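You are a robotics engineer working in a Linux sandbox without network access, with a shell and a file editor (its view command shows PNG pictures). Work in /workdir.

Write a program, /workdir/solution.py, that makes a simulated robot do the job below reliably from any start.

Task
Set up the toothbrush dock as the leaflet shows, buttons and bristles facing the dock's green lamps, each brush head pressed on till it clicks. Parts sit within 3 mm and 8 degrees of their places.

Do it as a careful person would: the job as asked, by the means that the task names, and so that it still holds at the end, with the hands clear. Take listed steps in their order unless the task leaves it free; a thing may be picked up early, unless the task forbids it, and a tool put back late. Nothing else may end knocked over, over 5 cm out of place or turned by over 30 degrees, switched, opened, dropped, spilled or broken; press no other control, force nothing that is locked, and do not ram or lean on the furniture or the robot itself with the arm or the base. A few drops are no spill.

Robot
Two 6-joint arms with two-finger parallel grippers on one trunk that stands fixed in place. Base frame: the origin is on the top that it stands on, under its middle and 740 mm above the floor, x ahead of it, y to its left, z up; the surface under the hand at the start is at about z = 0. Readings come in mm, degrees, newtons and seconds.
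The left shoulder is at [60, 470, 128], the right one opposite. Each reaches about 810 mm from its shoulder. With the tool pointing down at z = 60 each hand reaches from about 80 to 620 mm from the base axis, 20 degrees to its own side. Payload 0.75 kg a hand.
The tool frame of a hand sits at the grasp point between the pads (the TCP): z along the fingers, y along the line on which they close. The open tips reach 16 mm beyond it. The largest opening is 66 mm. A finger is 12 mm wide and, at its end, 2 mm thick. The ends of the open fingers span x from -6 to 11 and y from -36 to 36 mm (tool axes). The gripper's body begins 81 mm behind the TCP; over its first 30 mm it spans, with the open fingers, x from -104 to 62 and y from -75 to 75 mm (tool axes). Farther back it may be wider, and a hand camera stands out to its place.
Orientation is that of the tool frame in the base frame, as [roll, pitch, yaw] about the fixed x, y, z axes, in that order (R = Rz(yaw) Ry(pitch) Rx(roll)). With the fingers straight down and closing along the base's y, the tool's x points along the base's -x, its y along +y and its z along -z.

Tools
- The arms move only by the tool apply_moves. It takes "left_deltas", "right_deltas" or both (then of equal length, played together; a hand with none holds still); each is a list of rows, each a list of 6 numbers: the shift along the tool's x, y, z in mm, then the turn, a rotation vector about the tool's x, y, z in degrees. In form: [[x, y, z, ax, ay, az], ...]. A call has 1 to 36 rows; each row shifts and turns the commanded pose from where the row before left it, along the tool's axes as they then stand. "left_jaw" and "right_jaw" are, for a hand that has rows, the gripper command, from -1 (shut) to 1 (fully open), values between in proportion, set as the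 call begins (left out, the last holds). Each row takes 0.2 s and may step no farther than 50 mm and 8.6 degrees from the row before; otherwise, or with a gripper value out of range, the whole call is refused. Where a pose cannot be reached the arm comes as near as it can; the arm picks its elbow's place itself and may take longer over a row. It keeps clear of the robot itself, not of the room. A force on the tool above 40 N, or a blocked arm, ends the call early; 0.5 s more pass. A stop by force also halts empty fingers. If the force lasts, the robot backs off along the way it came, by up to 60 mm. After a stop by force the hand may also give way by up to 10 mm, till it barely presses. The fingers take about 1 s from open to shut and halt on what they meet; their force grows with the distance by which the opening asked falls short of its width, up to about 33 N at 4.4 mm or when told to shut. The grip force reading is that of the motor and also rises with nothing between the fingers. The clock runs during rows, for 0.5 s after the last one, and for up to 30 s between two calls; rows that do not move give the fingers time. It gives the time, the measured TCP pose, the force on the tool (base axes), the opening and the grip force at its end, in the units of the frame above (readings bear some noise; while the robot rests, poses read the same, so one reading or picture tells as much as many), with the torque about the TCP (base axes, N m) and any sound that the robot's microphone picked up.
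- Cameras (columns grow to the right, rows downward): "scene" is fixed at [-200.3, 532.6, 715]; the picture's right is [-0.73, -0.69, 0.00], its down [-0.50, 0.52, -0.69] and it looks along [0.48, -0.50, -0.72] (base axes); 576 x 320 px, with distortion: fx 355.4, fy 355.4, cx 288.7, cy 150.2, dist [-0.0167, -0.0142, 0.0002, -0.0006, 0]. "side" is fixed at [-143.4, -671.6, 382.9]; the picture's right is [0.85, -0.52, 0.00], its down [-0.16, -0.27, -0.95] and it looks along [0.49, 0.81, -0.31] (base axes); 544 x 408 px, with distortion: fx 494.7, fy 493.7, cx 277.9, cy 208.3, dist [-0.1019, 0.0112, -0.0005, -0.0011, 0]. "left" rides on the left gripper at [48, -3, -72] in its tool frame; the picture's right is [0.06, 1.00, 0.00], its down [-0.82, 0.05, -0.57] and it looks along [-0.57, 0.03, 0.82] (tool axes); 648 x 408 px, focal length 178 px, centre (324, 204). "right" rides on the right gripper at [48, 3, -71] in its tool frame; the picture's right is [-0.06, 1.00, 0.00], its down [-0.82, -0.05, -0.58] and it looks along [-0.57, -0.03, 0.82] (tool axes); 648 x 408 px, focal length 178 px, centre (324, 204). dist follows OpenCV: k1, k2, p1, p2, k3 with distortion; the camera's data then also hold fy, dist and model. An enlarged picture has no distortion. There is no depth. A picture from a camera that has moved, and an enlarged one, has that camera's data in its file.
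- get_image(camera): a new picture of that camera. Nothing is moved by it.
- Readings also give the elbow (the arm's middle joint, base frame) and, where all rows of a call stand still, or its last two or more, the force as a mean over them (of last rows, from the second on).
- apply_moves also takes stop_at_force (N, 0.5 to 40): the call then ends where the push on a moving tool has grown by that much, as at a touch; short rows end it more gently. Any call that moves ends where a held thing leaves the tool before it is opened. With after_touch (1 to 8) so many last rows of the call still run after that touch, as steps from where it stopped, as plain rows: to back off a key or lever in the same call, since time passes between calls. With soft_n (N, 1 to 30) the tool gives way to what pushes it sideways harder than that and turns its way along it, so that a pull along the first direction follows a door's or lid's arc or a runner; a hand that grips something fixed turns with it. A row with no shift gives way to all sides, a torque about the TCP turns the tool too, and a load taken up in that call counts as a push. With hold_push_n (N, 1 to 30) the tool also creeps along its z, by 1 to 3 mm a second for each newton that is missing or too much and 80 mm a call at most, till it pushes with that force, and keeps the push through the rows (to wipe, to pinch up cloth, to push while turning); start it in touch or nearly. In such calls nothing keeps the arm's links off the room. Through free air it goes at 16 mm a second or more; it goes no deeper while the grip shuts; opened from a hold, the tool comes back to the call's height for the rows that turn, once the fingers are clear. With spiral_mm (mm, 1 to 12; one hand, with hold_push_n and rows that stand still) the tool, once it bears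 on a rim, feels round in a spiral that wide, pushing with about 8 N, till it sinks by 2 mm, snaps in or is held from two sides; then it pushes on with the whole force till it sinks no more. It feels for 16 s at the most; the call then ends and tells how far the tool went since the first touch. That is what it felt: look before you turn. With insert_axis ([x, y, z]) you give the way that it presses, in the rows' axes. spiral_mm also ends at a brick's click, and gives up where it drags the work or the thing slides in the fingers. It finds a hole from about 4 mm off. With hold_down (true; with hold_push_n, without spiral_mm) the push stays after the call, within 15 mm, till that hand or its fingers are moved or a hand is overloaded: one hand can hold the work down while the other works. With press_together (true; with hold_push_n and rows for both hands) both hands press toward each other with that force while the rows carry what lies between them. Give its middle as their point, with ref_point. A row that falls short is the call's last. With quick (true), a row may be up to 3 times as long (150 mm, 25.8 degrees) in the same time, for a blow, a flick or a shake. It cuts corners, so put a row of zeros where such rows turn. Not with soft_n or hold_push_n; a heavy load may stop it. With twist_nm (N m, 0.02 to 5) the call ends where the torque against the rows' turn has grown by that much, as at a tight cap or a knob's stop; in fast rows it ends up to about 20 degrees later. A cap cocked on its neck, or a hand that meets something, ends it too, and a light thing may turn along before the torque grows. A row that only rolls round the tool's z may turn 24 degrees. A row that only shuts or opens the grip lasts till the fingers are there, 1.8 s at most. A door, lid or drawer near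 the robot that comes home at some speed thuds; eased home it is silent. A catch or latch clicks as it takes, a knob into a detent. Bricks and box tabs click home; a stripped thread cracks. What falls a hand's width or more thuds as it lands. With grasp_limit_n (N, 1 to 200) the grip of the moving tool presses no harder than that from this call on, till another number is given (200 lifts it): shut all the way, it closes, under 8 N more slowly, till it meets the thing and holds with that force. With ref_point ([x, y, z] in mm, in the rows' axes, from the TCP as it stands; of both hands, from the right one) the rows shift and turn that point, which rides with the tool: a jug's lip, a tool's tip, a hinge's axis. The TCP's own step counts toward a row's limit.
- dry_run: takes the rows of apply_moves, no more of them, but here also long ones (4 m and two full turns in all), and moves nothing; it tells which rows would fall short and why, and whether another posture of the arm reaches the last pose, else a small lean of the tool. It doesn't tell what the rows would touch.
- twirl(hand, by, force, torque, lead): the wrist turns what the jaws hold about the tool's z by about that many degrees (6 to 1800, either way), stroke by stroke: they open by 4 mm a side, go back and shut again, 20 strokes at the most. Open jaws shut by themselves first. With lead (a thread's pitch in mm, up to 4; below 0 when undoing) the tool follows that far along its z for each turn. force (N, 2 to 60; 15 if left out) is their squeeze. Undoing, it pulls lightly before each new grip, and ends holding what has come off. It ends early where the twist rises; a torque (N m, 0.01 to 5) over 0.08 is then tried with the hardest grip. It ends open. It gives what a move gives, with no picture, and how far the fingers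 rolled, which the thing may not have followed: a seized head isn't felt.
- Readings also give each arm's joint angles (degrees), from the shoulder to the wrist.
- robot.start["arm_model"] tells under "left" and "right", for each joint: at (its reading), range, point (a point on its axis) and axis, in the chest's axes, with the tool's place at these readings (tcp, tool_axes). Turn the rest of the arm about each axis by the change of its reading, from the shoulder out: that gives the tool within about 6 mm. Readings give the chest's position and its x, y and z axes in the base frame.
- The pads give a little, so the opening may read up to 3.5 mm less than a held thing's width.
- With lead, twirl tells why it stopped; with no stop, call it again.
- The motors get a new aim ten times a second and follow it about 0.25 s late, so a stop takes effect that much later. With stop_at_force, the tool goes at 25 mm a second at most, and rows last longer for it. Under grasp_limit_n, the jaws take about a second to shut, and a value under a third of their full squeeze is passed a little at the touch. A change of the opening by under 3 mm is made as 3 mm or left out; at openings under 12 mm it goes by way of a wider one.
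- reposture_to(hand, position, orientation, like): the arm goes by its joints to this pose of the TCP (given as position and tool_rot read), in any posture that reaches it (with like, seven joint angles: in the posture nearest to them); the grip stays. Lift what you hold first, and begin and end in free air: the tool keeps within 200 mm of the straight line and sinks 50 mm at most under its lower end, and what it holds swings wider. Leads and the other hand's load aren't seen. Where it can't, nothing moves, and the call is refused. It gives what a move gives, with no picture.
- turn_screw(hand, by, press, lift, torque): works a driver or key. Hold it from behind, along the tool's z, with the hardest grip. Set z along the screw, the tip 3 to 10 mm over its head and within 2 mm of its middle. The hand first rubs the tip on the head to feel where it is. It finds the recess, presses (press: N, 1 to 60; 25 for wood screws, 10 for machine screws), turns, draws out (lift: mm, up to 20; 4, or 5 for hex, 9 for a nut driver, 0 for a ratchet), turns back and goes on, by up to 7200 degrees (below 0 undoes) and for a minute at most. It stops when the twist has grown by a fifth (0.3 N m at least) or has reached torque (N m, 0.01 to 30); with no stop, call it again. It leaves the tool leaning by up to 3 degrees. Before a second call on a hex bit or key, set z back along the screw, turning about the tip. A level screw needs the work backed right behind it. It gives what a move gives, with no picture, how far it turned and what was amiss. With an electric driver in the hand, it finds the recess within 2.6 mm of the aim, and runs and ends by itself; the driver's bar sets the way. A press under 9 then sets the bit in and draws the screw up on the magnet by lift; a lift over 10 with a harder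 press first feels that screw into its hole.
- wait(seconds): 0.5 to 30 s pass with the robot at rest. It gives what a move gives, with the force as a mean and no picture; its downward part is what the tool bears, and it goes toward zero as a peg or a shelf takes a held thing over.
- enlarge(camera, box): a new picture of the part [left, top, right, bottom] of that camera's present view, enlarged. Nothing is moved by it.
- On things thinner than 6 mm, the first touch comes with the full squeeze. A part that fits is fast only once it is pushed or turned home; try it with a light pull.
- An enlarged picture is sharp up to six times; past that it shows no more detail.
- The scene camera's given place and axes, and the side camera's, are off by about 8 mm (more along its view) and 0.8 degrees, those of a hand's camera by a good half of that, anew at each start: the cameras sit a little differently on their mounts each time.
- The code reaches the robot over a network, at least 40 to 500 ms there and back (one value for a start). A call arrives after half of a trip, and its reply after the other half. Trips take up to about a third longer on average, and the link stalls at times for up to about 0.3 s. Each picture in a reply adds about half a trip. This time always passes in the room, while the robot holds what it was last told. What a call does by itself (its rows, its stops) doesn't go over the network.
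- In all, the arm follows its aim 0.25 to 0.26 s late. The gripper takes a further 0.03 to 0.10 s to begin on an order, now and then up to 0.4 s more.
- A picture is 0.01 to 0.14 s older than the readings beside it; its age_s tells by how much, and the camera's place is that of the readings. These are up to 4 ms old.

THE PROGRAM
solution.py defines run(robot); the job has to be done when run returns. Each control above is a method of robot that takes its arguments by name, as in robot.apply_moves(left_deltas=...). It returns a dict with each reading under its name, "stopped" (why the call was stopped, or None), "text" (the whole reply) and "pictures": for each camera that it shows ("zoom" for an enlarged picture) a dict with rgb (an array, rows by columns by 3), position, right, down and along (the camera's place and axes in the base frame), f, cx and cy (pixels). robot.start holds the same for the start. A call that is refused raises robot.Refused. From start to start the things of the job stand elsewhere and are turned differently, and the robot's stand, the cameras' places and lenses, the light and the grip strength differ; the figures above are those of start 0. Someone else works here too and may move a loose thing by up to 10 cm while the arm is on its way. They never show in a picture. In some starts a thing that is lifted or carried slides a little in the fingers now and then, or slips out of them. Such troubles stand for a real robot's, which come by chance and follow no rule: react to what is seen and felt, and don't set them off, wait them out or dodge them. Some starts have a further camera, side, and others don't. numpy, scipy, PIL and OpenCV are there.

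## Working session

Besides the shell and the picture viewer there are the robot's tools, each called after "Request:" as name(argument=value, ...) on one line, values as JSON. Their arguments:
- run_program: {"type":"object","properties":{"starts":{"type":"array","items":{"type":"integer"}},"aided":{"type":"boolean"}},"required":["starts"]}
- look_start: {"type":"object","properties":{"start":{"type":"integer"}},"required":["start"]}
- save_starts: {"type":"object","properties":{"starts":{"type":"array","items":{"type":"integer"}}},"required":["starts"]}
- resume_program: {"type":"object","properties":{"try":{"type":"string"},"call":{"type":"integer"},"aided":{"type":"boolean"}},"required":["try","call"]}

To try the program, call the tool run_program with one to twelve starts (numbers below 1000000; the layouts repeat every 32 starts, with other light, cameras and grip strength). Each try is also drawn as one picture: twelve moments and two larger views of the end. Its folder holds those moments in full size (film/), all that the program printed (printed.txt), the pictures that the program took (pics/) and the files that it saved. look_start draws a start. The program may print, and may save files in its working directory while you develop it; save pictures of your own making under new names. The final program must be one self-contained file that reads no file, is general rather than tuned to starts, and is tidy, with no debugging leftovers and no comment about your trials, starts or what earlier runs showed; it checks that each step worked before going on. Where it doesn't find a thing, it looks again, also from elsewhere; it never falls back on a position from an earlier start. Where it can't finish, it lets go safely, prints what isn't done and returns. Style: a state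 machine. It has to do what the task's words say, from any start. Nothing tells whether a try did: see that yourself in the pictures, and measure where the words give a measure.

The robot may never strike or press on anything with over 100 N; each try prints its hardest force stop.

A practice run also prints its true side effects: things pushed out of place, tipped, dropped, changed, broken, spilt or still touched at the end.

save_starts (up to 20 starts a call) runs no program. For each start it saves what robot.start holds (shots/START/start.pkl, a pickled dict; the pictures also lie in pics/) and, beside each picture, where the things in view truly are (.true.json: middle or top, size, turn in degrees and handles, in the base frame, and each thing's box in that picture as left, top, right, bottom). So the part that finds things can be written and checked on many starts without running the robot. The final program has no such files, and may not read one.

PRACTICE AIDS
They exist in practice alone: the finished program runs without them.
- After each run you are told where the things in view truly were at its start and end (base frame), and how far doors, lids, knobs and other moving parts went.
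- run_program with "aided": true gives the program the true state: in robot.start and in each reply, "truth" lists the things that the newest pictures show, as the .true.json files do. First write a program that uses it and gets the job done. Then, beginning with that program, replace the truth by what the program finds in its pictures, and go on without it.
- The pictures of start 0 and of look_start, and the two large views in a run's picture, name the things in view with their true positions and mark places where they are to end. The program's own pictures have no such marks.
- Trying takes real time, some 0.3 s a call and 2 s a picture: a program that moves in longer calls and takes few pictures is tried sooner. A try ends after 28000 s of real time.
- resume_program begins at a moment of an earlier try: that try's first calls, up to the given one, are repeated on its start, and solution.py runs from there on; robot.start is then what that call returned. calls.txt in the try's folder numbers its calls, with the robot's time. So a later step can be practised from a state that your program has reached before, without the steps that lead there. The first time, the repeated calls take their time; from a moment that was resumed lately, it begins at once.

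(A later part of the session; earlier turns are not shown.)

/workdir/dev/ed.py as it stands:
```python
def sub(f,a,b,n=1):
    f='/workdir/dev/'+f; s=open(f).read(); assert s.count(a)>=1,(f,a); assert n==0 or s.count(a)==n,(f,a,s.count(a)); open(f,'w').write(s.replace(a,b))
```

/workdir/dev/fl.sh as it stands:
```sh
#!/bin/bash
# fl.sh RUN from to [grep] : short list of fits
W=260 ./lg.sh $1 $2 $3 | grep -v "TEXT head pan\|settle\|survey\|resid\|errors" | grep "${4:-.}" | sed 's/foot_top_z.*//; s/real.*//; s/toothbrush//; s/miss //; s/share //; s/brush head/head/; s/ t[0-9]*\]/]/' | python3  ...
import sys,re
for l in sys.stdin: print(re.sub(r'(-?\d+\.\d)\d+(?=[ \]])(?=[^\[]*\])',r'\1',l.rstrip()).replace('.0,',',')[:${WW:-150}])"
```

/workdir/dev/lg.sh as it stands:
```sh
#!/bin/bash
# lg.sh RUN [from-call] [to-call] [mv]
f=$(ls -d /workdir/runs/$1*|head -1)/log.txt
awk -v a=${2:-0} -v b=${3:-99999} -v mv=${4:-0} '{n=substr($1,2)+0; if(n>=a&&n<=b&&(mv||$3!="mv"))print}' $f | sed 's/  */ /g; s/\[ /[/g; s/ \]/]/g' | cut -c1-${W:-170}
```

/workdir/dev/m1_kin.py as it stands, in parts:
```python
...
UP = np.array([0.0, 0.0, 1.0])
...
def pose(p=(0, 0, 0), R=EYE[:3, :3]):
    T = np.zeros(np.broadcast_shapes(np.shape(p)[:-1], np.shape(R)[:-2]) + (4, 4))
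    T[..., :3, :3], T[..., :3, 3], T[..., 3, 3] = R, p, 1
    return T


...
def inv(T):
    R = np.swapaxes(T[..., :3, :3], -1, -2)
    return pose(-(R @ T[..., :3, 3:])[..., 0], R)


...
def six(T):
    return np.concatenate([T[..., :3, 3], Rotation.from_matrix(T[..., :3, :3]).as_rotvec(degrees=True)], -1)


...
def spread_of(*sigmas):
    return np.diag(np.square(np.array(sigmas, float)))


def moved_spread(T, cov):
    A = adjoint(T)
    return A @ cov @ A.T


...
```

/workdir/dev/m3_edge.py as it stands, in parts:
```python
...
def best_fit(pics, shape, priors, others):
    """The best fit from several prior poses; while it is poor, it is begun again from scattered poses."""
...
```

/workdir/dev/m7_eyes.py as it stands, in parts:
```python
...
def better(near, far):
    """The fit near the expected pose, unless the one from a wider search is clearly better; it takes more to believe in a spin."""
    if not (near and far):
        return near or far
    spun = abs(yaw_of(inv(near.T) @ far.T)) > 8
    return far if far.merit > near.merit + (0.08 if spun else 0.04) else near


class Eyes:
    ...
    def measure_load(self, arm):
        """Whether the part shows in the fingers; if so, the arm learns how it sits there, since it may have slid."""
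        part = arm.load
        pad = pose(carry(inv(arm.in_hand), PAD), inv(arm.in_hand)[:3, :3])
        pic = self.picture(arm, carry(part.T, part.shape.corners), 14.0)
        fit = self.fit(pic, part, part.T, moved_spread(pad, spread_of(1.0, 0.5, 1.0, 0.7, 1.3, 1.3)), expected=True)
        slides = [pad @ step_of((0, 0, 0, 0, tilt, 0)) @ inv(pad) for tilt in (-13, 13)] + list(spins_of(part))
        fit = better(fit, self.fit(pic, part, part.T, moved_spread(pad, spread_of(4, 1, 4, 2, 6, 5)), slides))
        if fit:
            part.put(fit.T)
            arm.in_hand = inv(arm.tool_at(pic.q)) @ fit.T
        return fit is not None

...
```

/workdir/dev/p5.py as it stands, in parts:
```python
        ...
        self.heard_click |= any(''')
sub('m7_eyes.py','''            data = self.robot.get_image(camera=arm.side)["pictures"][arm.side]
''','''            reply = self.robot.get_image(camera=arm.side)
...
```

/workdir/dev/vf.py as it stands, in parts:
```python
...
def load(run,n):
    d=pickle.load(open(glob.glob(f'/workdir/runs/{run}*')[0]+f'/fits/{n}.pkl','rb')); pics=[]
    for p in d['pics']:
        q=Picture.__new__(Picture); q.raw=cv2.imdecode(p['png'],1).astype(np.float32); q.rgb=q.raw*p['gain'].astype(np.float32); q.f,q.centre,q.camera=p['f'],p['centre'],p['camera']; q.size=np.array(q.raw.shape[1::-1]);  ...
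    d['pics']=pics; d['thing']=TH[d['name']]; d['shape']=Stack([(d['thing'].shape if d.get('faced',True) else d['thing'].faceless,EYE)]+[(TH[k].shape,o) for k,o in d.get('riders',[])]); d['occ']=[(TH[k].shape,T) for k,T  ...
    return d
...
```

Request:
run_program(starts=[64,65,68,69,70,71,72,73], aided=true)

```text
start 64: the program ran to its end; ended at 756 s after 536 calls; force stops 0; side effects: none; picture: runs/041_start64/film.png
truly, at the start (base frame, mm): toothbrush dock middle [295.0, 64.0, 21.0], turned -103.0 degrees; drip tray middle [89.0, 240.0, 8.0], turned 147.0 degrees; pink toothbrush handle middle [293.0, 256.0, 93.0], turned -81.0 degrees; yellow name ring middle [64.0, -146.0, 5.0], turned 52.0 degrees; black toothbrush handle middle [305.0, 385.0, 93.0], turned -117.0 degrees; green name ring middle [212.0, -292.0, 5.0], turned 86.0 degrees; teal toothbrush handle middle [299.0, 321.0, 93.0], turned -87.0 degrees; orange name ring middle [105.0, -26.0, 5.0], turned -150.0 degrees; brush head middle [309.0, -103.0, 50.0], turned -120.0 degrees; brush head middle [282.0, -151.0, 50.0], turned -120.0 degrees; brush head middle [255.0, -199.0, 50.0], turned -120.0 degrees; handle block middle [299.0, 321.0, 12.0], turned -95.0 degrees; peg board middle [284.0, -152.0, 14.0], turned -120.0 degrees
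truly, at the end (base frame, mm): toothbrush dock middle [295.0, 64.0, 21.0], turned -103.0 degrees; drip tray middle [301.0, 62.0, 32.0], turned -103.0 degrees; pink toothbrush handle middle [314.0, 121.0, 116.0], turned -103.0 degrees; yellow name ring middle [314.0, 121.0, 173.0], turned -32.0 degrees; black toothbrush handle middle [300.0, 63.0, 116.0], turned -100.0 degrees; green name ring middle [300.0, 63.0, 173.0], turned -177.0 degrees; teal toothbrush handle middle [287.0, 4.0, 116.0], turned -105.0 degrees; orange name ring middle [287.0, 4.0, 173.0], turned 145.0 degrees; brush head middle [312.0, 122.0, 215.0], turned -103.0 degrees; brush head middle [285.0, 5.0, 215.0], turned -104.0 degrees; brush head middle [298.0, 64.0, 215.0], turned -107.0 degrees; handle block middle [298.0, 321.0, 12.0], turned -95.0 degrees; peg board middle [282.0, -149.0, 14.0], turned -120.0 degrees
The dock is set up.

start 65: the program ran to its end; ended at 1100 s after 557 calls; force stops 0; side effects: none; picture: runs/041_start65/film.png
truly, at the start (base frame, mm): toothbrush dock middle [246.0, 70.0, 21.0], turned 93.0 degrees; drip tray middle [56.0, 225.0, 8.0], turned 126.0 degrees; pink toothbrush handle middle [371.0, 323.0, 93.0], turned -91.0 degrees; yellow name ring middle [61.0, 54.0, 5.0], turned -63.0 degrees; black toothbrush handle middle [405.0, 449.0, 93.0], turned -127.0 degrees; green name ring middle [223.0, -79.0, 5.0], turned -164.0 degrees; teal toothbrush handle middle [388.0, 386.0, 93.0], turned -97.0 degrees; orange name ring middle [273.0, -251.0, 5.0], turned -157.0 degrees; brush head middle [277.0, -78.0, 50.0], turned -90.0 degrees; brush head middle [278.0, -133.0, 50.0], turned -90.0 degrees; brush head middle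 [278.0, -188.0, 50.0], turned -90.0 degrees; peg board middle [280.0, -133.0, 14.0], turned -90.0 degrees; leaflet middle [503.0, 17.0, 133.0], turned -97.0 degrees; handle block middle [388.0, 386.0, 12.0], turned -105.0 degrees
truly, at the end (base frame, mm): toothbrush dock middle [246.0, 70.0, 21.0], turned 93.0 degrees; drip tray middle [240.0, 69.0, 32.0], turned -87.0 degrees; pink toothbrush handle middle [244.0, 9.0, 116.0], turned 93.0 degrees; yellow name ring middle [244.0, 9.0, 173.0], turned 0.0 degrees; black toothbrush handle middle [240.0, 69.0, 116.0], turned 95.0 degrees; green name ring middle [241.0, 69.0, 173.0], turned -140.0 degrees; teal toothbrush handle middle [237.0, 129.0, 116.0], turned 94.0 degrees; orange name ring middle [237.0, 130.0, 173.0], turned -153.0 degrees; brush head middle [239.0, 129.0, 215.0], turned 94.0 degrees; brush head middle [246.0, 10.0, 215.0], turned 92.0 degrees; brush head middle [242.0, 70.0, 215.0], turned 94.0 degrees; handle block middle [385.0, 387.0, 12.0], turned -105.0 degrees; peg board middle [278.0, -139.0, 14.0], turned -90.0 degrees
The dock is set up.

start 68: the program ran to its end; ended at 748 s after 520 calls; force stops 0; side effects: none; picture: runs/041_start68/film.png
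truly, at the start (base frame, mm): toothbrush dock middle [324.0, 74.0, 21.0], turned 155.0 degrees; drip tray middle [100.0, 141.0, 8.0], turned -46.0 degrees; pink toothbrush handle middle [237.0, 296.0, 93.0], turned -97.0 degrees; yellow name ring middle [160.0, -152.0, 5.0], turned -171.0 degrees; black toothbrush handle middle [283.0, 418.0, 93.0], turned -133.0 degrees; green name ring middle [208.0, -225.0, 5.0], turned 75.0 degrees; teal toothbrush handle middle [260.0, 357.0, 93.0], turned -103.0 degrees; orange name ring middle [195.0, -38.0, 5.0], turned 86.0 degrees; brush head middle [339.0, -143.0, 50.0], turned -119.0 degrees; brush head middle [312.0, -190.0, 50.0], turned -119.0 degrees; brush head middle [285.0, -238.0, 50.0], turned -119.0 degrees; peg board middle [314.0, -191.0, 14.0], turned -119.0 degrees; leaflet middle [560.0, 96.0, 133.0], turned -91.0 degrees; handle block middle [260.0, 357.0, 12.0], turned -111.0 degrees
truly, at the end (base frame, mm): toothbrush dock middle [324.0, 74.0, 21.0], turned 155.0 degrees; drip tray middle [323.0, 69.0, 32.0], turned 155.0 degrees; pink toothbrush handle middle [377.0, 45.0, 116.0], turned 153.0 degrees; yellow name ring middle [377.0, 45.0, 173.0], turned 50.0 degrees; black toothbrush handle middle [322.0, 70.0, 116.0], turned 157.0 degrees; green name ring middle [322.0, 70.0, 173.0], turned 0.0 degrees; teal toothbrush handle middle [268.0, 95.0, 116.0], turned 156.0 degrees; orange name ring middle [268.0, 94.0, 173.0], turned 33.0 degrees; brush head middle [323.0, 72.0, 215.0], turned 156.0 degrees; brush head middle [378.0, 47.0, 215.0], turned 152.0 degrees; brush head middle [268.0, 96.0, 216.0], turned 156.0 degrees; handle block middle [257.0, 359.0, 12.0], turned -111.0 degrees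; peg board middle [313.0, -190.0, 14.0], turned -119.0 degrees
The dock is set up.

start 69: the program ran to its end; ended at 996 s after 587 calls; force stops 0; side effects: none; picture: runs/041_start69/film.png
truly, at the start (base frame, mm): toothbrush dock middle [269.0, 96.0, 21.0], turned 66.0 degrees; drip tray middle [210.0, 330.0, 8.0], turned 138.0 degrees; pink toothbrush handle middle [465.0, 313.0, 93.0], turned -79.0 degrees; yellow name ring middle [293.0, -273.0, 5.0], turned -176.0 degrees; black toothbrush handle middle [472.0, 442.0, 93.0], turned -115.0 degrees; green name ring middle [442.0, -247.0, 5.0], turned -142.0 degrees; teal toothbrush handle middle [468.0, 377.0, 93.0], turned -85.0 degrees; orange name ring middle [366.0, -46.0, 5.0], turned -106.0 degrees; brush head middle [429.0, -27.0, 50.0], turned -83.0 degrees; brush head middle [435.0, -81.0, 50.0], turned -83.0 degrees; brush head middle [442.0, -136.0, 50.0], turned -83.0 degrees; handle block middle [468.0, 377.0, 12.0], turned -93.0 degrees; peg board middle [437.0, -81.0, 14.0], turned -83.0 degrees
truly, at the end (base frame, mm): toothbrush dock middle [269.0, 96.0, 21.0], turned 66.0 degrees; drip tray middle [265.0, 97.0, 32.0], turned 66.0 degrees; pink toothbrush handle middle [239.0, 43.0, 116.0], turned 64.0 degrees; yellow name ring middle [239.0, 43.0, 173.0], turned 129.0 degrees; black toothbrush handle middle [264.0, 98.0, 116.0], turned 66.0 degrees; green name ring middle [264.0, 98.0, 173.0], turned -102.0 degrees; teal toothbrush handle middle [289.0, 152.0, 116.0], turned 66.0 degrees; orange name ring middle [289.0, 152.0, 173.0], turned -101.0 degrees; brush head middle [241.0, 42.0, 215.0], turned 65.0 degrees; brush head middle [291.0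, 151.0, 215.0], turned 68.0 degrees; brush head middle [266.0, 97.0, 215.0], turned 66.0 degrees; handle block middle [466.0, 378.0, 12.0], turned -93.0 degrees
The dock is set up.

start 70: the program ran to its end; ended at 876 s after 493 calls; force stops 0; side effects: none; picture: runs/041_start70/film.png
truly, at the start (base frame, mm): toothbrush dock middle [256.0, 4.0, 21.0], turned 16.0 degrees; drip tray middle [249.0, 272.0, 8.0], turned -95.0 degrees; pink toothbrush handle middle [512.0, 92.0, 93.0], turned -65.0 degrees; yellow name ring middle [159.0, -168.0, 5.0], turned -117.0 degrees; black toothbrush handle middle [487.0, 220.0, 93.0], turned -101.0 degrees; green name ring middle [178.0, -230.0, 5.0], turned 160.0 degrees; teal toothbrush handle middle [500.0, 156.0, 93.0], turned -71.0 degrees; orange name ring middle [283.0, -123.0, 5.0], turned 34.0 degrees; brush head middle [433.0, -105.0, 50.0], turned -59.0 degrees; brush head middle [461.0, -152.0, 50.0], turned -59.0 degrees; brush head middle [489.0, -199.0, 50.0], turned -59.0 degrees; handle block middle [500.0, 156.0, 12.0], turned -79.0 degrees; peg board middle [463.0, -151.0, 14.0], turned -59.0 degrees; leaflet middle [675.0, 14.0, 133.0], turned -92.0 degrees
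truly, at the end (base frame, mm): toothbrush dock middle [256.0, 4.0, 21.0], turned 16.0 degrees; drip tray middle [255.0, 8.0, 32.0], turned -164.0 degrees; pink toothbrush handle middle [197.0, -8.0, 116.0], turned 16.0 degrees; yellow name ring middle [196.0, -9.0, 173.0], turned -121.0 degrees; black toothbrush handle middle [255.0, 8.0, 116.0], turned 16.0 degrees; green name ring middle [254.0, 7.0, 173.0], turned 57.0 degrees; teal toothbrush handle middle [312.0, 24.0, 116.0], turned 17.0 degrees; orange name ring middle [313.0, 24.0, 173.0], turned 131.0 degrees; brush head middle [197.0, -10.0, 215.0], turned 15.0 degrees; brush head middle [313.0, 23.0, 215.0], turned 16.0 degrees; brush head middle [255.0, 6.0, 215.0], turned 15.0 degrees
The dock is set up.

start 71: the program ran to its end; ended at 1185 s after 629 calls; force stops 0; side effects: none; picture: runs/041_start71/film.png
truly, at the start (base frame, mm): toothbrush dock middle [389.0, 145.0, 21.0], turned 44.0 degrees; drip tray middle [157.0, 138.0, 8.0], turned 138.0 degrees; pink toothbrush handle middle [405.0, 358.0, 93.0], turned -65.0 degrees; yellow name ring middle [300.0, 14.0, 5.0], turned 113.0 degrees; black toothbrush handle middle [381.0, 485.0, 93.0], turned -101.0 degrees; green name ring middle [414.0, -297.0, 5.0], turned 58.0 degrees; teal toothbrush handle middle [393.0, 421.0, 93.0], turned -71.0 degrees; orange name ring middle [490.0, -231.0, 5.0], turned -38.0 degrees; brush head middle [330.0, -83.0, 50.0], turned -85.0 degrees; brush head middle [335.0, -137.0, 50.0], turned -85.0 degrees; brush head middle [339.0, -192.0, 50.0], turned -85.0 degrees; peg board middle [337.0, -137.0, 14.0], turned -85.0 degrees; handle block middle [393.0, 421.0, 12.0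], turned -79.0 degrees; leaflet middle [640.0, 200.0, 133.0], turned -88.0 degrees
truly, at the end (base frame, mm): toothbrush dock middle [389.0, 145.0, 21.0], turned 44.0 degrees; drip tray middle [385.0, 149.0, 32.0], turned -136.0 degrees; pink toothbrush handle middle [342.0, 108.0, 116.0], turned 44.0 degrees; yellow name ring middle [341.0, 108.0, 173.0], turned 118.0 degrees; black toothbrush handle middle [385.0, 149.0, 116.0], turned 45.0 degrees; green name ring middle [385.0, 149.0, 173.0], turned 104.0 degrees; teal toothbrush handle middle [429.0, 191.0, 116.0], turned 45.0 degrees; orange name ring middle [428.0, 191.0, 173.0], turned 29.0 degrees; brush head middle [430.0, 190.0, 215.0], turned 44.0 degrees; brush head middle [343.0, 106.0, 215.0], turned 43.0 degrees; brush head middle [386.0, 148.0, 215.0], turned 43.0 degrees; handle block middle [392.0, 421.0, 12.0], turned -79.0 degrees
The dock is set up.

start 72: the program ran to its end; ended at 804 s after 522 calls; force stops 0; side effects: none; picture: runs/041_start72/film.png
truly, at the start (base frame, mm): toothbrush dock middle [234.0, 188.0, 21.0], turned -154.0 degrees; drip tray middle [198.0, 412.0, 8.0], turned 75.0 degrees; pink toothbrush handle middle [356.0, 360.0, 93.0], turned -85.0 degrees; yellow name ring middle [417.0, -68.0, 5.0], turned 10.0 degrees; black toothbrush handle middle [376.0, 488.0, 93.0], turned -121.0 degrees; green name ring middle [154.0, -14.0, 5.0], turned -56.0 degrees; teal toothbrush handle middle [366.0, 424.0, 93.0], turned -91.0 degrees; orange name ring middle [363.0, 58.0, 5.0], turned 23.0 degrees; brush head middle [296.0, -119.0, 50.0], turned -82.0 degrees; brush head middle [304.0, -174.0, 50.0], turned -82.0 degrees; brush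 head middle [312.0, -228.0, 50.0], turned -82.0 degrees; handle block middle [366.0, 424.0, 12.0], turned -99.0 degrees; peg board middle [306.0, -173.0, 14.0], turned -82.0 degrees; leaflet middle [560.0, 135.0, 133.0], turned -88.0 degrees
truly, at the end (base frame, mm): toothbrush dock middle [234.0, 188.0, 21.0], turned -154.0 degrees; drip tray middle [236.0, 184.0, 32.0], turned -154.0 degrees; pink toothbrush handle middle [291.0, 210.0, 116.0], turned -154.0 degrees; yellow name ring middle [291.0, 209.0, 173.0], turned -145.0 degrees; black toothbrush handle middle [236.0, 184.0, 116.0], turned -153.0 degrees; green name ring middle [236.0, 184.0, 173.0], turned -89.0 degrees; teal toothbrush handle middle [182.0, 158.0, 116.0], turned -154.0 degrees; orange name ring middle [182.0, 158.0, 173.0], turned 24.0 degrees; brush head middle [182.0, 160.0, 215.0], turned -152.0 degrees; brush head middle [290.0, 211.0, 215.0], turned -154.0 degrees; brush head middle [236.0, 186.0, 215.0], turned -154.0 degrees; handle block middle [363.0, 424.0, 12.0], turned -99.0 degrees; peg board middle [305.0, -175.0, 14.0], turned -82.0 degrees
The dock is set up.

start 73: the program ran to its end; ended at 879 s after 494 calls; force stops 0; side effects: none; picture: runs/041_start73/film.png
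truly, at the start (base frame, mm): toothbrush dock middle [280.0, 88.0, 21.0], turned -163.0 degrees; drip tray middle [191.0, 251.0, 8.0], turned -20.0 degrees; pink toothbrush handle middle [192.0, 402.0, 93.0], turned -107.0 degrees; yellow name ring middle [389.0, -245.0, 5.0], turned -45.0 degrees; black toothbrush handle middle [259.0, 514.0, 93.0], turned -143.0 degrees; green name ring middle [234.0, -224.0, 5.0], turned 119.0 degrees; teal toothbrush handle middle [226.0, 457.0, 93.0], turned -111.0 degrees; orange name ring middle [449.0, 29.0, 5.0], turned -147.0 degrees; brush head middle [401.0, -55.0, 50.0], turned -93.0 degrees; brush head middle [398.0, -110.0, 50.0], turned -93.0 degrees; brush head middle [395.0, -165.0, 50.0], turned -93.0 degrees; handle block middle [225.0, 458.0, 12.0], turned -121.0 degrees; leaflet middle [599.0, 264.0, 133.0], turned -93.0 degrees
truly, at the end (base frame, mm): toothbrush dock middle [280.0, 88.0, 21.0], turned -163.0 degrees; drip tray middle [282.0, 83.0, 32.0], turned 17.0 degrees; pink toothbrush handle middle [339.0, 100.0, 116.0], turned -166.0 degrees; yellow name ring middle [339.0, 101.0, 173.0], turned -29.0 degrees; black toothbrush handle middle [281.0, 83.0, 116.0], turned -164.0 degrees; green name ring middle [281.0, 82.0, 173.0], turned 155.0 degrees; teal toothbrush handle middle [224.0, 66.0, 116.0], turned -162.0 degrees; orange name ring middle [224.0, 66.0, 173.0], turned 112.0 degrees; brush head middle [223.0, 68.0, 215.0], turned -163.0 degrees; brush head middle [339.0, 102.0, 215.0], turned -166.0 degrees; brush head middle [281.0, 85.0, 215.0], turned -162.0 degrees; handle block middle [223.0, 458.0, 12.0], turned -121.0 degrees
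The dock is set up.
```

```bash
cd /workdir/runs; ls 041_start64; grep "INTERRUPTED\|LOST\|BUG" 041_*/log.txt | cut -c1-160; grep -c "STATE PICK" 041_*/log.txt | tr '\n' ' '
```

```text
calls.txt
film
film.png
fits
log.txt
pics
printed.txt
solution.py
st
views
041_start64/log.txt:[330 t468] INTERRUPTED the fingers are empty
041_start65/log.txt:[116 t272] INTERRUPTED the part does not go on
041_start65/log.txt:[312 t632] INTERRUPTED the part can't be placed as it is held
041_start68/log.txt:[106 t195] INTERRUPTED the part does not go on
041_start68/log.txt:[222 t349] LOST green ring
041_start69/log.txt:[87 t176] LOST drip tray
041_start69/log.txt:[188 t342] INTERRUPTED the part doesn't show in the fingers
041_start69/log.txt:[191 t352] INTERRUPTED the part doesn't show in the fingers
041_start69/log.txt:[194 t356] INTERRUPTED the part doesn't show in the fingers
041_start69/log.txt:[197 t361] INTERRUPTED the part doesn't show in the fingers
041_start69/log.txt:[304 t542] INTERRUPTED the part can't be placed as it is held
041_start70/log.txt:[262 t493] LOST green ring
041_start71/log.txt:[87 t216] LOST drip tray
041_start71/log.txt:[119 t283] INTERRUPTED stopped in row 8 (left hand): the held thing left the tool; the commanded pose is now the measured one
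041_start71/log.txt:[497 t952] INTERRUPTED the part can't be placed as it is held
041_start71/log.txt:[552 t1048] INTERRUPTED the way is out of reach
041_start71/log.txt:[581 t1100] INTERRUPTED the part does not go on
041_start72/log.txt:[86 t177] INTERRUPTED a pose was out of reach
041_start72/log.txt:[92 t191] INTERRUPTED a pose was out of reach
041_start64/log.txt:14 041_start65/log.txt:13 041_start68/log.txt:13 041_start69/log.txt:15 041_start70/log.txt:13 041_start71/log.txt:18 041_start72/log.txt:14 041_start73/log.txt:13 
```

```bash
cd /workdir/dev; WW=170 ./fl.sh 041_start65 100 126; echo; WW=170 ./fl.sh 041_start68 94 118
```

```text
[104] fit 31 drip tray l 0.85 n 202 0.47 sur 0.2 f 241 moved [0.0 0.0 -0.0 0.1 0.0 -0.0] true [239, 69, 54.0] -87 tilt=0
[104] fit 32 drip tray l 0.85 n 202 0.47 sur 0.2 f 241 moved [0.0 0.0 -0.0 0.5 0.0 -0.0] true [239, 69, 54.0] -87 tilt=0
[104] align 1 [0.4 -2.3 0.0 0.1 -0.0 0.1]
[109] fit 33 drip tray l 0.91 n 217 0.47 sur 0.2 f 241 moved [0.0 0.0 0.1 0.0 0.0 0.0] true [243, 68, 55.0] -87 tilt=0
[109] fit 34 drip tray l 0.90 n 216 0.46 sur 2.2 f 241 moved [0.0 0.0 0.1 0.2 0.1 0.0] true [243, 68, 55.0] -87 tilt=0
[109] align 2 [0.8 1.9 0.5 0.0 0.0 0.2]
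[114] fit 35 drip tray l 0.89 n 212 0.50 sur 0.1 f 241 moved [-0.0 -0.0 -0.1 0.0 0.0 -0.0] true [242, 70, 55.0] -87 tilt=0
[114] fit 36 drip tray l 0.89 n 213 0.51 sur 0.0 f 241 moved [-0.0 -0.0 -0.1 0.0 0.0 -0.0] true [242, 70, 55.0] -87 tilt=0
[114] align 3 [-0.5 0.9 0.4 -0.0 0.0 0.0]
[114] STATE INSERT drip tray
[115] lower 14.5 16.25 [-0.7 2.3 3.3]
[116] lower 11.5 16.35 [-4.4 9.4 12.6]
[116] INTERRUPTED the part does not go on
[116] STATE RECOVER drip tray
[117] STATE CARRY drip tray
[118] STATE ALIGN drip tray
[118] peek 65.0 25.0
[120] fit 37 drip tray l 0.93 n 224 0.51 sur 0.3 f 241 moved [-0.0 0.0 -0.2 0.1 0.3 -0.0] true [216, 69, 89.0] -87 tilt=1
[120] fit 38 drip tray l 0.93 n 224 0.51 sur 0.2 f 241 moved [-0.0 0.0 -0.2 0.4 0.3 -0.0] true [216, 69, 89.0] -87 tilt=1
[121] fit 39 dock l 1.00 n 85 0.12 sur 0.4 f 311 moved [0.5 0.0 -0.0 -0.0 -0.0 0.0] true [246, 70, 21.0] 93 tilt=0

[100] fit 29 drip tray l 0.89 n 204 0.46 sur 0.3 f 208 moved [-0.1 0.0 -0.0 0.1 -0.0 -0.0] true [323, 68, 55.0] 155 tilt=0
[100] fit 30 drip tray l 0.90 n 207 0.47 sur 0.1 f 208 moved [-0.2 0.0 -0.0 0.2 -0.1 -0.0] true [323, 68, 55.0] 155 tilt=0
[100] align 0 [0.3 -0.5 0.9 -0.0 0.1 0.0]
[104] fit 31 drip tray l 0.89 n 207 0.47 sur 0.1 f 208 moved [-0.0 -0.0 -0.0 0.0 0.0 0.0] true [323, 69, 55.0] 155 tilt=0
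[104] fit 32 drip tray l 0.90 n 209 0.51 sur 0.0 f 208 moved [-0.0 -0.0 -0.0 0.0 -0.0 0.0] true [323, 69, 55.0] 155 tilt=0
[104] align 1 [0.0 -0.2 1.4 -0.0 0.1 0.0]
[104] STATE INSERT drip tray
[105] lower 14.5 17.11 [-2. 2. 5.4]
[106] lower 11.5 17.06 [-4.5 7.6 13.2]
[106] INTERRUPTED the part does not go on
[106] STATE RECOVER drip tray
[107] STATE CARRY drip tray
[108] STATE ALIGN drip tray
[108] peek 66.0 50.0
[110] fit 33 drip tray l 0.90 n 208 0.39 sur 0.4 f 208 moved [0.0 0. -0.0 -0.0 0.4 -0.0] true [301, 26, 89.0] 155 tilt=1
[110] fit 34 drip tray l 0.90 n 208 0.41 sur 0.1 f 208 moved [0.0 0. -0.0 -0.0 0.4 -0.0] true [301, 26, 89.0] 155 tilt=1
[111] fit 35 dock l 1.00 n 95 0.14 sur 0.4 f 273 moved [0.2 -0.2 0.1 -0.1 -0.0 -0.0] true [324, 74, 21.0] 155 tilt=0
[116] fit 36 drip tray l 0.91 n 210 0.44 sur 0.1 f 208 moved [-0.0 0.0 -0.0 -0.0 -0.0 0.0] true [323, 69, 54.0] 155 tilt=0
[116] fit 37 drip tray l 0.93 n 214 0.49 sur 0.1 f 208 moved [-0.1 0.0 -0.0 -0.0 -0.1 0.] true [323, 69, 54.0] 155 tilt=0
[116] align 0 [0.3 -0.2 0.0 -0.3 -0.1 -0.1]
[116] STATE INSERT drip tray
[117] lower 14.5 14.96 [0.3 -0.7 0.]
[118] lower 11.5 11.37 [-0.7 -0.8 1.3]
```

```bash
cd /workdir/dev; WW=170 ./fl.sh 041_start69 180 215
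```

```text
[180] fit 64 pink handle l 0.85 n 131 0.29 sur 1.0 f 846 moved [-0.2 -0.2 -0.7 -0.1 0.3 0.] true [465, 313, 93.0] -79 tilt=0
[180] panel pink handle True 0.68 0.0 0.68 False
[185] fit 65 pink handle l 0.84 n 180 0.46 sur 1.5 f 334 moved [0.7 0.0 -1.1 -0.2 0.2 0.4] true [465, 313, 93.0] -79 tilt=0
[185] panel pink handle True 0.73 0.0 0.73 False
[185] grasp off [0.5 0.8 -0.1 -0.2 -0.0 0.3]
[186] grip 25.0 26.5
[188] fit 66 pink handle l 0.32 n 63 0.65 sur 1.9 f 317 moved [-0.0 1.3 -1.0 0.8 0.4 0.9] true [463, 314, 123.0] -70 tilt=0
[188] fit 67 pink handle l 0.47 n 93 0.66 sur 2.3 f 317 moved [-4.9 11.9 -2.6 8.4 3.9 -3.4] true [463, 314, 123.0] -70 tilt=0
[188] INTERRUPTED the part doesn't show in the fingers
[188] STATE RECOVER pink handle
[189] STATE CARRY pink handle
[190] STATE ALIGN pink handle
[190] peek 120.0 0.0
[191] fit 68 pink handle l 0.30 n 59 0.74 sur 2.0 f 317 moved [-1.3 3.6 -0.4 1.4 0.5 1.] true [240, 45, 141.0] 73 tilt=0
[191] fit 69 pink handle l 0.36 n 65 0.76 sur 1.9 f 317 moved [0.3 1.2 -2.3 -1.5 -2.3 3.5] true [240, 45, 141.0] 73 tilt=0
[191] INTERRUPTED the part doesn't show in the fingers
[191] STATE RECOVER pink handle
[192] STATE CARRY pink handle
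[193] STATE ALIGN pink handle
[193] peek 120.0 0.0
[194] fit 70 pink handle l 0.30 n 60 0.74 sur 2.2 f 317 moved [-1.3 3.9 -0.0 1.8 0.9 0.9] true [239, 44, 141.0] 73 tilt=0
[194] fit 71 pink handle l 0.35 n 73 0.75 sur 2.4 f 317 moved [-4.5 7.4 -6.5 4.4 3.7 1.2] true [239, 44, 141.0] 73 tilt=0
[194] INTERRUPTED the part doesn't show in the fingers
[194] STATE RECOVER pink handle
[195] STATE CARRY pink handle
[196] STATE ALIGN pink handle
[196] peek 120.0 0.0
[197] fit 72 pink handle l 0.29 n 57 0.68 sur 2.0 f 317 moved [-1.1 3.8 0.1 1.6 0.4 1.0] true [238, 44, 139.0] 73 tilt=0
[197] fit 73 pink handle l 0.36 n 65 0.75 sur 1.9 f 317 moved [0.4 1.3 -1.8 -1.3 -2.3 4.6] true [238, 44, 139.0] 73 tilt=0
[197] INTERRUPTED the part doesn't show in the fingers
[197] STATE RECOVER pink handle
[198] STATE PUT_ASIDE pink handle
[198] STATE CARRY pink handle
[199] STATE SET_DOWN pink handle
[200] fit 74 pink handle l 0.28 n 54 0.65 sur 2.2 f 317 moved [-1.0 3.3 -0.0 1.0 0.4 0.7] true [375, 69, 114.0] 37 tilt=0
[200] fit 75 pink handle l 0.43 n 90 0.71 sur 2.3 f 317 moved [-4.8 8.0 -6.1 5.4 4.0 2.2] true [375, 69, 114.0] 37 tilt=0
[203] lower 1.0 27.28 [0.5 -1.3 33.8]
[203] STATE RELEASE pink handle
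[206] STATE CHECK pink handle
[207] fit 76 pink handle l 0.87 n 141 0.28 sur 1.0 f 843 moved [0.7 1.3 -0.5 0.1 -0.0 -0.] true [375, 69, 88.0] 37 tilt=0
[207] panel pink handle True 0.72 6.0 0.72 False
[207] STATE CHOOSE pink handle
[207] STATE FIND_FRONT pink handle
[210] fit 77 pink handle l 0.93 n 212 0.53 sur 2.1 f 645 moved [-0.2 -0.6 -0.0 0.2 -0.0 6.2] true [375, 69, 88.0] 37 tilt=0
[210] panel pink handle True 0.95 0.0 0.95 True
[210] fit 78 pink handle l 0.92 n 191 0.40 sur 0.4 f 645 moved [-0.0 0.1 -0.1 0. 0.0 1.0] true [375, 69, 88.0] 37 tilt=0
[210] STATE CHOOSE pink handle
[210] PLAN pink handle left cost 4.4 lean 10 q [-54. 25. 76. 6. 71. 161.] spot None
[210] STATE PICK pink handle
[213] fit 79 pink handle l 0.90 n 147 0.25 sur 0.9 f 1054 moved [0.2 0.6 -0.7 0.2 -0.1 -0.] true [375, 69, 88.0] 37 tilt=0
[213] panel pink handle True 0.65 0.0 0.65 False
```

```bash
cd /workdir/dev; python3 vf.py 041_start69 65 66 68 74; W=220 ./lg.sh 041_start69 185 189 1 | cut -c1-220
```

```text
[185 t337] fit 65 pink handle l share 0.84 n 180 miss 0.46 sur 1.5 f 334 moved [0.73 0.02 -1.19 -0.22 0.21 0.42] true [465.0, 313.0, 93.0] -79 tilt=0 foot_top_z=[5.0, 180.0]
[185 t337] panel pink handle True 0.73 0.0 0.73 False
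[185 t337] grasp off [0.59 0.87 -0.17 -0.2 -0.05 0.37]
[186 t339] mv l 5 [468. 317. 125.] err [0.08 -0.11 -0.11 -0.03 0.04 0.14] cmd [0.26 -0.16 -0.09 0.18 -0.09 0.13] q [-22. 17. 86. 2. 77. -70.] F [-0. -1. 4.] w 25.0 
[186 t339] grip 25.0 26.5
[187 t342] mv l 8 [467. 318. 184.] err [0.05 -0.12 -0.32 -0.12 -0.12 0.09] cmd [0.12 -1.56 -0.9 0.04 0.12 0.12] q [-22. 16. 77. 2. 88. -70.] F [1. 0. -2.] w 22.8 
[188 t342] fit 66 pink handle l share 0.32 n 63 miss 0.65 sur 1.9 f 317 moved [-0.02 1.39 -1.09 0.82 0.42 0.98] true [463.0, 314.0, 123.0] -70 tilt=0 foot_top_z=[35.0, 211.0]
[188 t342] fit 67 pink handle l share 0.47 n 93 miss 0.66 sur 2.3 f 317 moved [-4.96 11.97 -2.62 8.48 3.95 -3.45] true [463.0, 314.0, 123.0] -70 tilt=0 foot_top_z=[35.0, 211.0]
[188 t342] INTERRUPTED the part doesn't show in the fingers
[188 t342] STATE RECOVER pink handle real 181 cpu 29
[189 t345] mv l 7 [468. 318. 243.] err [0.02 -0.13 -0.46 -0.07 0.21 0.08] cmd [0.07 -0.21 -1.04 0.11 0.45 0.2] q [-22. 16. 65. 2. 100. -70.] F [-2. 2. -3.] w 22.8 
[189 t345] STATE CARRY pink handle real 182 cpu 29
```

View /tmp/a.png

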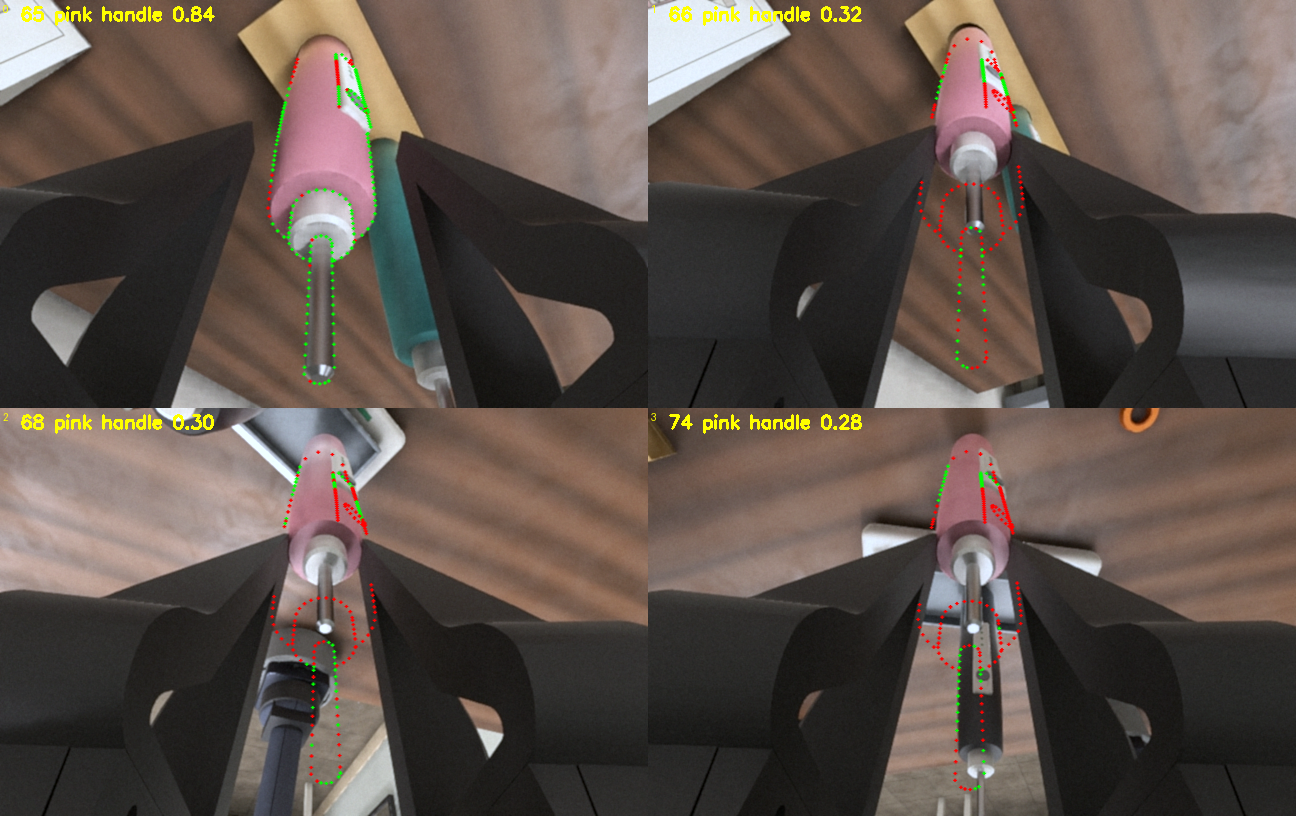

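```bash
cd /workdir/dev; cat > t72.py <<'E'
from vf import *
import re,os,time
rows=[]
for run in sorted(glob.glob('/workdir/runs/03[5-9]_*')+glob.glob('/workdir/runs/041_*')):
    if not os.path.exists(run+'/log.txt'): continue
    prev=None
    for line in open(run+'/log.txt'):
        m=re.search(r'^\[(\d+) .* fit (\d+) (.*?) [lr] share ([\d.]+) n (\d+)',line)
        if not m: continue
        if prev and prev[1]==m[1] and prev[3]==m[3] and ('handle' in m[3] or 'head' in m[3]) and max(float(prev[4]),float(m[4]))<0.75:
            d=load(os.path.basename(run),m[2])
            if len(d['starts'])>=3 and abs(six(d['starts'][0])[4])>10:
                starts=[pose(-k*UP) for k in (10,20,30)]
                t=time.time();f=best_fit(d['pics'],d['shape'],[(d['T']@s,d['cov']) for s in starts],d['occ'])
                print(os.path.basename(run),m[2],m[3],prev[4],m[4],'->',f'{f.share:.2f} merit {f.merit:.2f}',six(inv(d['T'])@f.T).round(1),f'{time.time()-t:.1f}s')
        prev=m
E
python3 t72.py | tail -50
```

```text
039_start61 202 brush head 3 0.73 0.57 -> 0.64 merit 0.51 [ -1.1  -2.3 -19.    0.5  -1.8  -2.3] 0.3s
041_start71 195 brush head 2 0.67 0.72 -> 0.58 merit 0.49 [ 5.8 -0.5  0.4 -0.6 -4.6 -0.2] 0.3s
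041_start71 223 brush head 3 0.68 0.67 -> 0.65 merit 0.53 [ 0.1  0.4 -1.6  0.8 -0.6 -4.8] 0.3s
```

```bash
cd /workdir/dev; sed -i "s/abs(six(d\['starts'\]\[0\])\[4\])>10/np.linalg.norm(six(d['starts'][0])[3:5])>10/" t72.py; python3 t72.py | tail -60
```

```text
035_start34 75 teal handle 0.69 0.69 -> 0.69 merit 0.59 [ 0.9 -0.1 -0.1 -0.  -0.5 -0.3] 0.3s
035_start36 55 pink handle 0.40 0.59 -> 0.84 merit 0.75 [  0.6  -0.9 -19.   -0.    0.1   3.8] 0.3s
036_start35 62 pink handle 0.73 0.74 -> 0.73 merit 0.67 [ 0.5  0.9 -0.2  0.1 -0.2 -0.1] 0.4s
036_start42 69 pink handle 0.73 0.73 -> 0.78 merit 0.67 [ 0.5 -0.6 -0.3 -0.3 -0.3 -6.6] 0.3s
036_start45 62 black handle 0.32 0.35 -> 0.32 merit 0.22 [ -6.9   1.3 -10.6   0.7   2.3   2.3] 0.4s
036_start45 140 teal handle 0.73 0.73 -> 0.70 merit 0.61 [ 3.6  0.9 -2.2  0.1 -1.3 -1.8] 0.4s
037_start48 41 black handle 0.74 0.73 -> 0.74 merit 0.66 [ 1.5  1.8 -2.   0.8 -0.6  0.1] 0.2s
037_start48 46 black handle 0.70 0.70 -> 0.61 merit 0.52 [ 0.8  0.9 -3.5  0.3 -0.2  0. ] 0.2s
037_start48 48 black handle 0.71 0.70 -> 0.58 merit 0.50 [ 1.3  1.4 -2.6  0.7 -0.7 -0. ] 0.2s
037_start48 50 black handle 0.68 0.67 -> 0.67 merit 0.59 [ 1.1  1.3 -0.2  0.8 -0.7 -0. ] 0.2s
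039_start54 58 teal handle 0.70 0.71 -> 0.52 merit 0.44 [ 1.1  1.8 -8.4  2.1 -1.4  0.7] 0.3s
039_start54 63 teal handle 0.73 0.72 -> 0.72 merit 0.62 [-0.6 -0.5  0.1 -0.1  0.2 -0.2] 0.4s
039_start55 97 teal handle 0.65 0.64 -> 0.63 merit 0.53 [-0.  -0.  -1.6 -0.5 -0.3 -1.1] 0.3s
039_start55 99 teal handle 0.70 0.70 -> 0.70 merit 0.59 [-0.2 -0.4 -0.1 -0.3 -0.1  1.2] 0.3s
039_start56 75 teal handle 0.67 0.66 -> 0.84 merit 0.76 [ 0.2 -0.4 -0.5 -0.2 -0.2 -0.4] 0.3s
039_start61 202 brush head 3 0.73 0.57 -> 0.64 merit 0.51 [ -1.1  -2.3 -19.    0.5  -1.8  -2.3] 0.3s
041_start65 83 teal handle 0.73 0.73 -> 0.87 merit 0.78 [-0.9  0.8 -0.1  0.4  0.4  0.3] 0.3s
041_start65 88 teal handle 0.72 0.72 -> 0.77 merit 0.68 [ 0.2  0.1 -0.7 -0.1  0.1 -0.3] 0.4s
041_start69 67 pink handle 0.32 0.47 -> 0.81 merit 0.73 [  1.5   0.3 -28.7   0.4  -0.5   2.7] 0.3s
041_start69 69 pink handle 0.30 0.36 -> 0.80 merit 0.73 [  0.8  -1.1 -32.5  -0.2  -0.2   8.5] 0.3s
041_start69 71 pink handle 0.30 0.35 -> 0.79 merit 0.72 [  0.8  -1.  -32.5  -0.2  -0.2   8.6] 0.3s
041_start69 73 pink handle 0.29 0.36 -> 0.79 merit 0.71 [  0.8  -1.  -32.6  -0.2  -0.2   8.6] 0.3s
041_start69 75 pink handle 0.28 0.43 -> 0.89 merit 0.81 [  1.1  -0.7 -32.4  -0.   -0.3   7.1] 0.1s
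041_start71 195 brush head 2 0.67 0.72 -> 0.58 merit 0.49 [ 5.8 -0.5  0.4 -0.6 -4.6 -0.2] 0.2s
041_start71 223 brush head 3 0.68 0.67 -> 0.65 merit 0.53 [ 0.1  0.4 -1.6  0.8 -0.6 -4.8] 0.3s
```

```bash
cd /workdir/dev; cat > /tmp/x.py <<'E'
from ed import sub
sub('m7_eyes.py','''        fit = better(fit, self.fit(pic, part, part.T, moved_spread(pad, spread_of(4, 1, 4, 2, 6, 5)), slides))
''','''        wide = moved_spread(pad, spread_of(4, 1, 4, 2, 6, 5))
        fit = better(fit, self.fit(pic, part, part.T, wide, slides))
        if part.kind in ("handle", "head") and not (fit and fit.share > 0.75):
            fit = better(fit, self.fit(pic, part, part.T, wide, pose(np.outer((-10, -20, -30), UP))))
''')
E
PYTHONPATH=. python3 /tmp/x.py; WW=170 ./fl.sh 036_start45 150 200 | grep -B6 -A8 "fit 62 "; python3 vf.py 036_start45 60 62
```

```text
[174] panel black handle True 0.0 -180.0 0.0 False
[177] fit 60 black handle l 0.94 n 133 0.28 sur 1.5 f 743 moved [-0.1 -0.6 -1.2 -0.0 -0.0 -0.] true [417, 317, 93.0] -87 tilt=0
[177] panel black handle True 0.0 -180.0 0.0 False
[177] grasp off [0.2 -0.5 0.4 -0.0 -0.2 0.2]
[178] grip 25.0 26.5
[180] fit 61 black handle l 0.32 n 40 0.45 sur 1.4 f 681 moved [-1.2 -1.1 -0.1 -0.1 0.6 0.4] true [338, 332, 35.0] -101 tilt=94
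[180] fit 62 black handle l 0.35 n 36 0.27 sur 2.0 f 681 moved [-7.8 2.5 0.6 1.2 2.9 2.4] true [338, 332, 35.0] -101 tilt=94
[180] INTERRUPTED the part doesn't show in the fingers
[180] STATE RECOVER black handle
[181] TEXT stopped in row 1 (left hand): the held thing left the tool; the commanded pose is now the measured one
[181] INTERRUPTED stopped in row 1 (left hand): the held thing left the tool; the commanded pose is now the measured one
[181] STATE RECOVER black handle
[183] STATE SURVEY black handle
[199] fit 63 black handle l 0.18 n 26 0.53 sur 2.0 f 732 moved [-12.0 5.7 -3.4 -0.8 4.1 -0.2] true [224, 41, 14.0] 64 tilt=90
```

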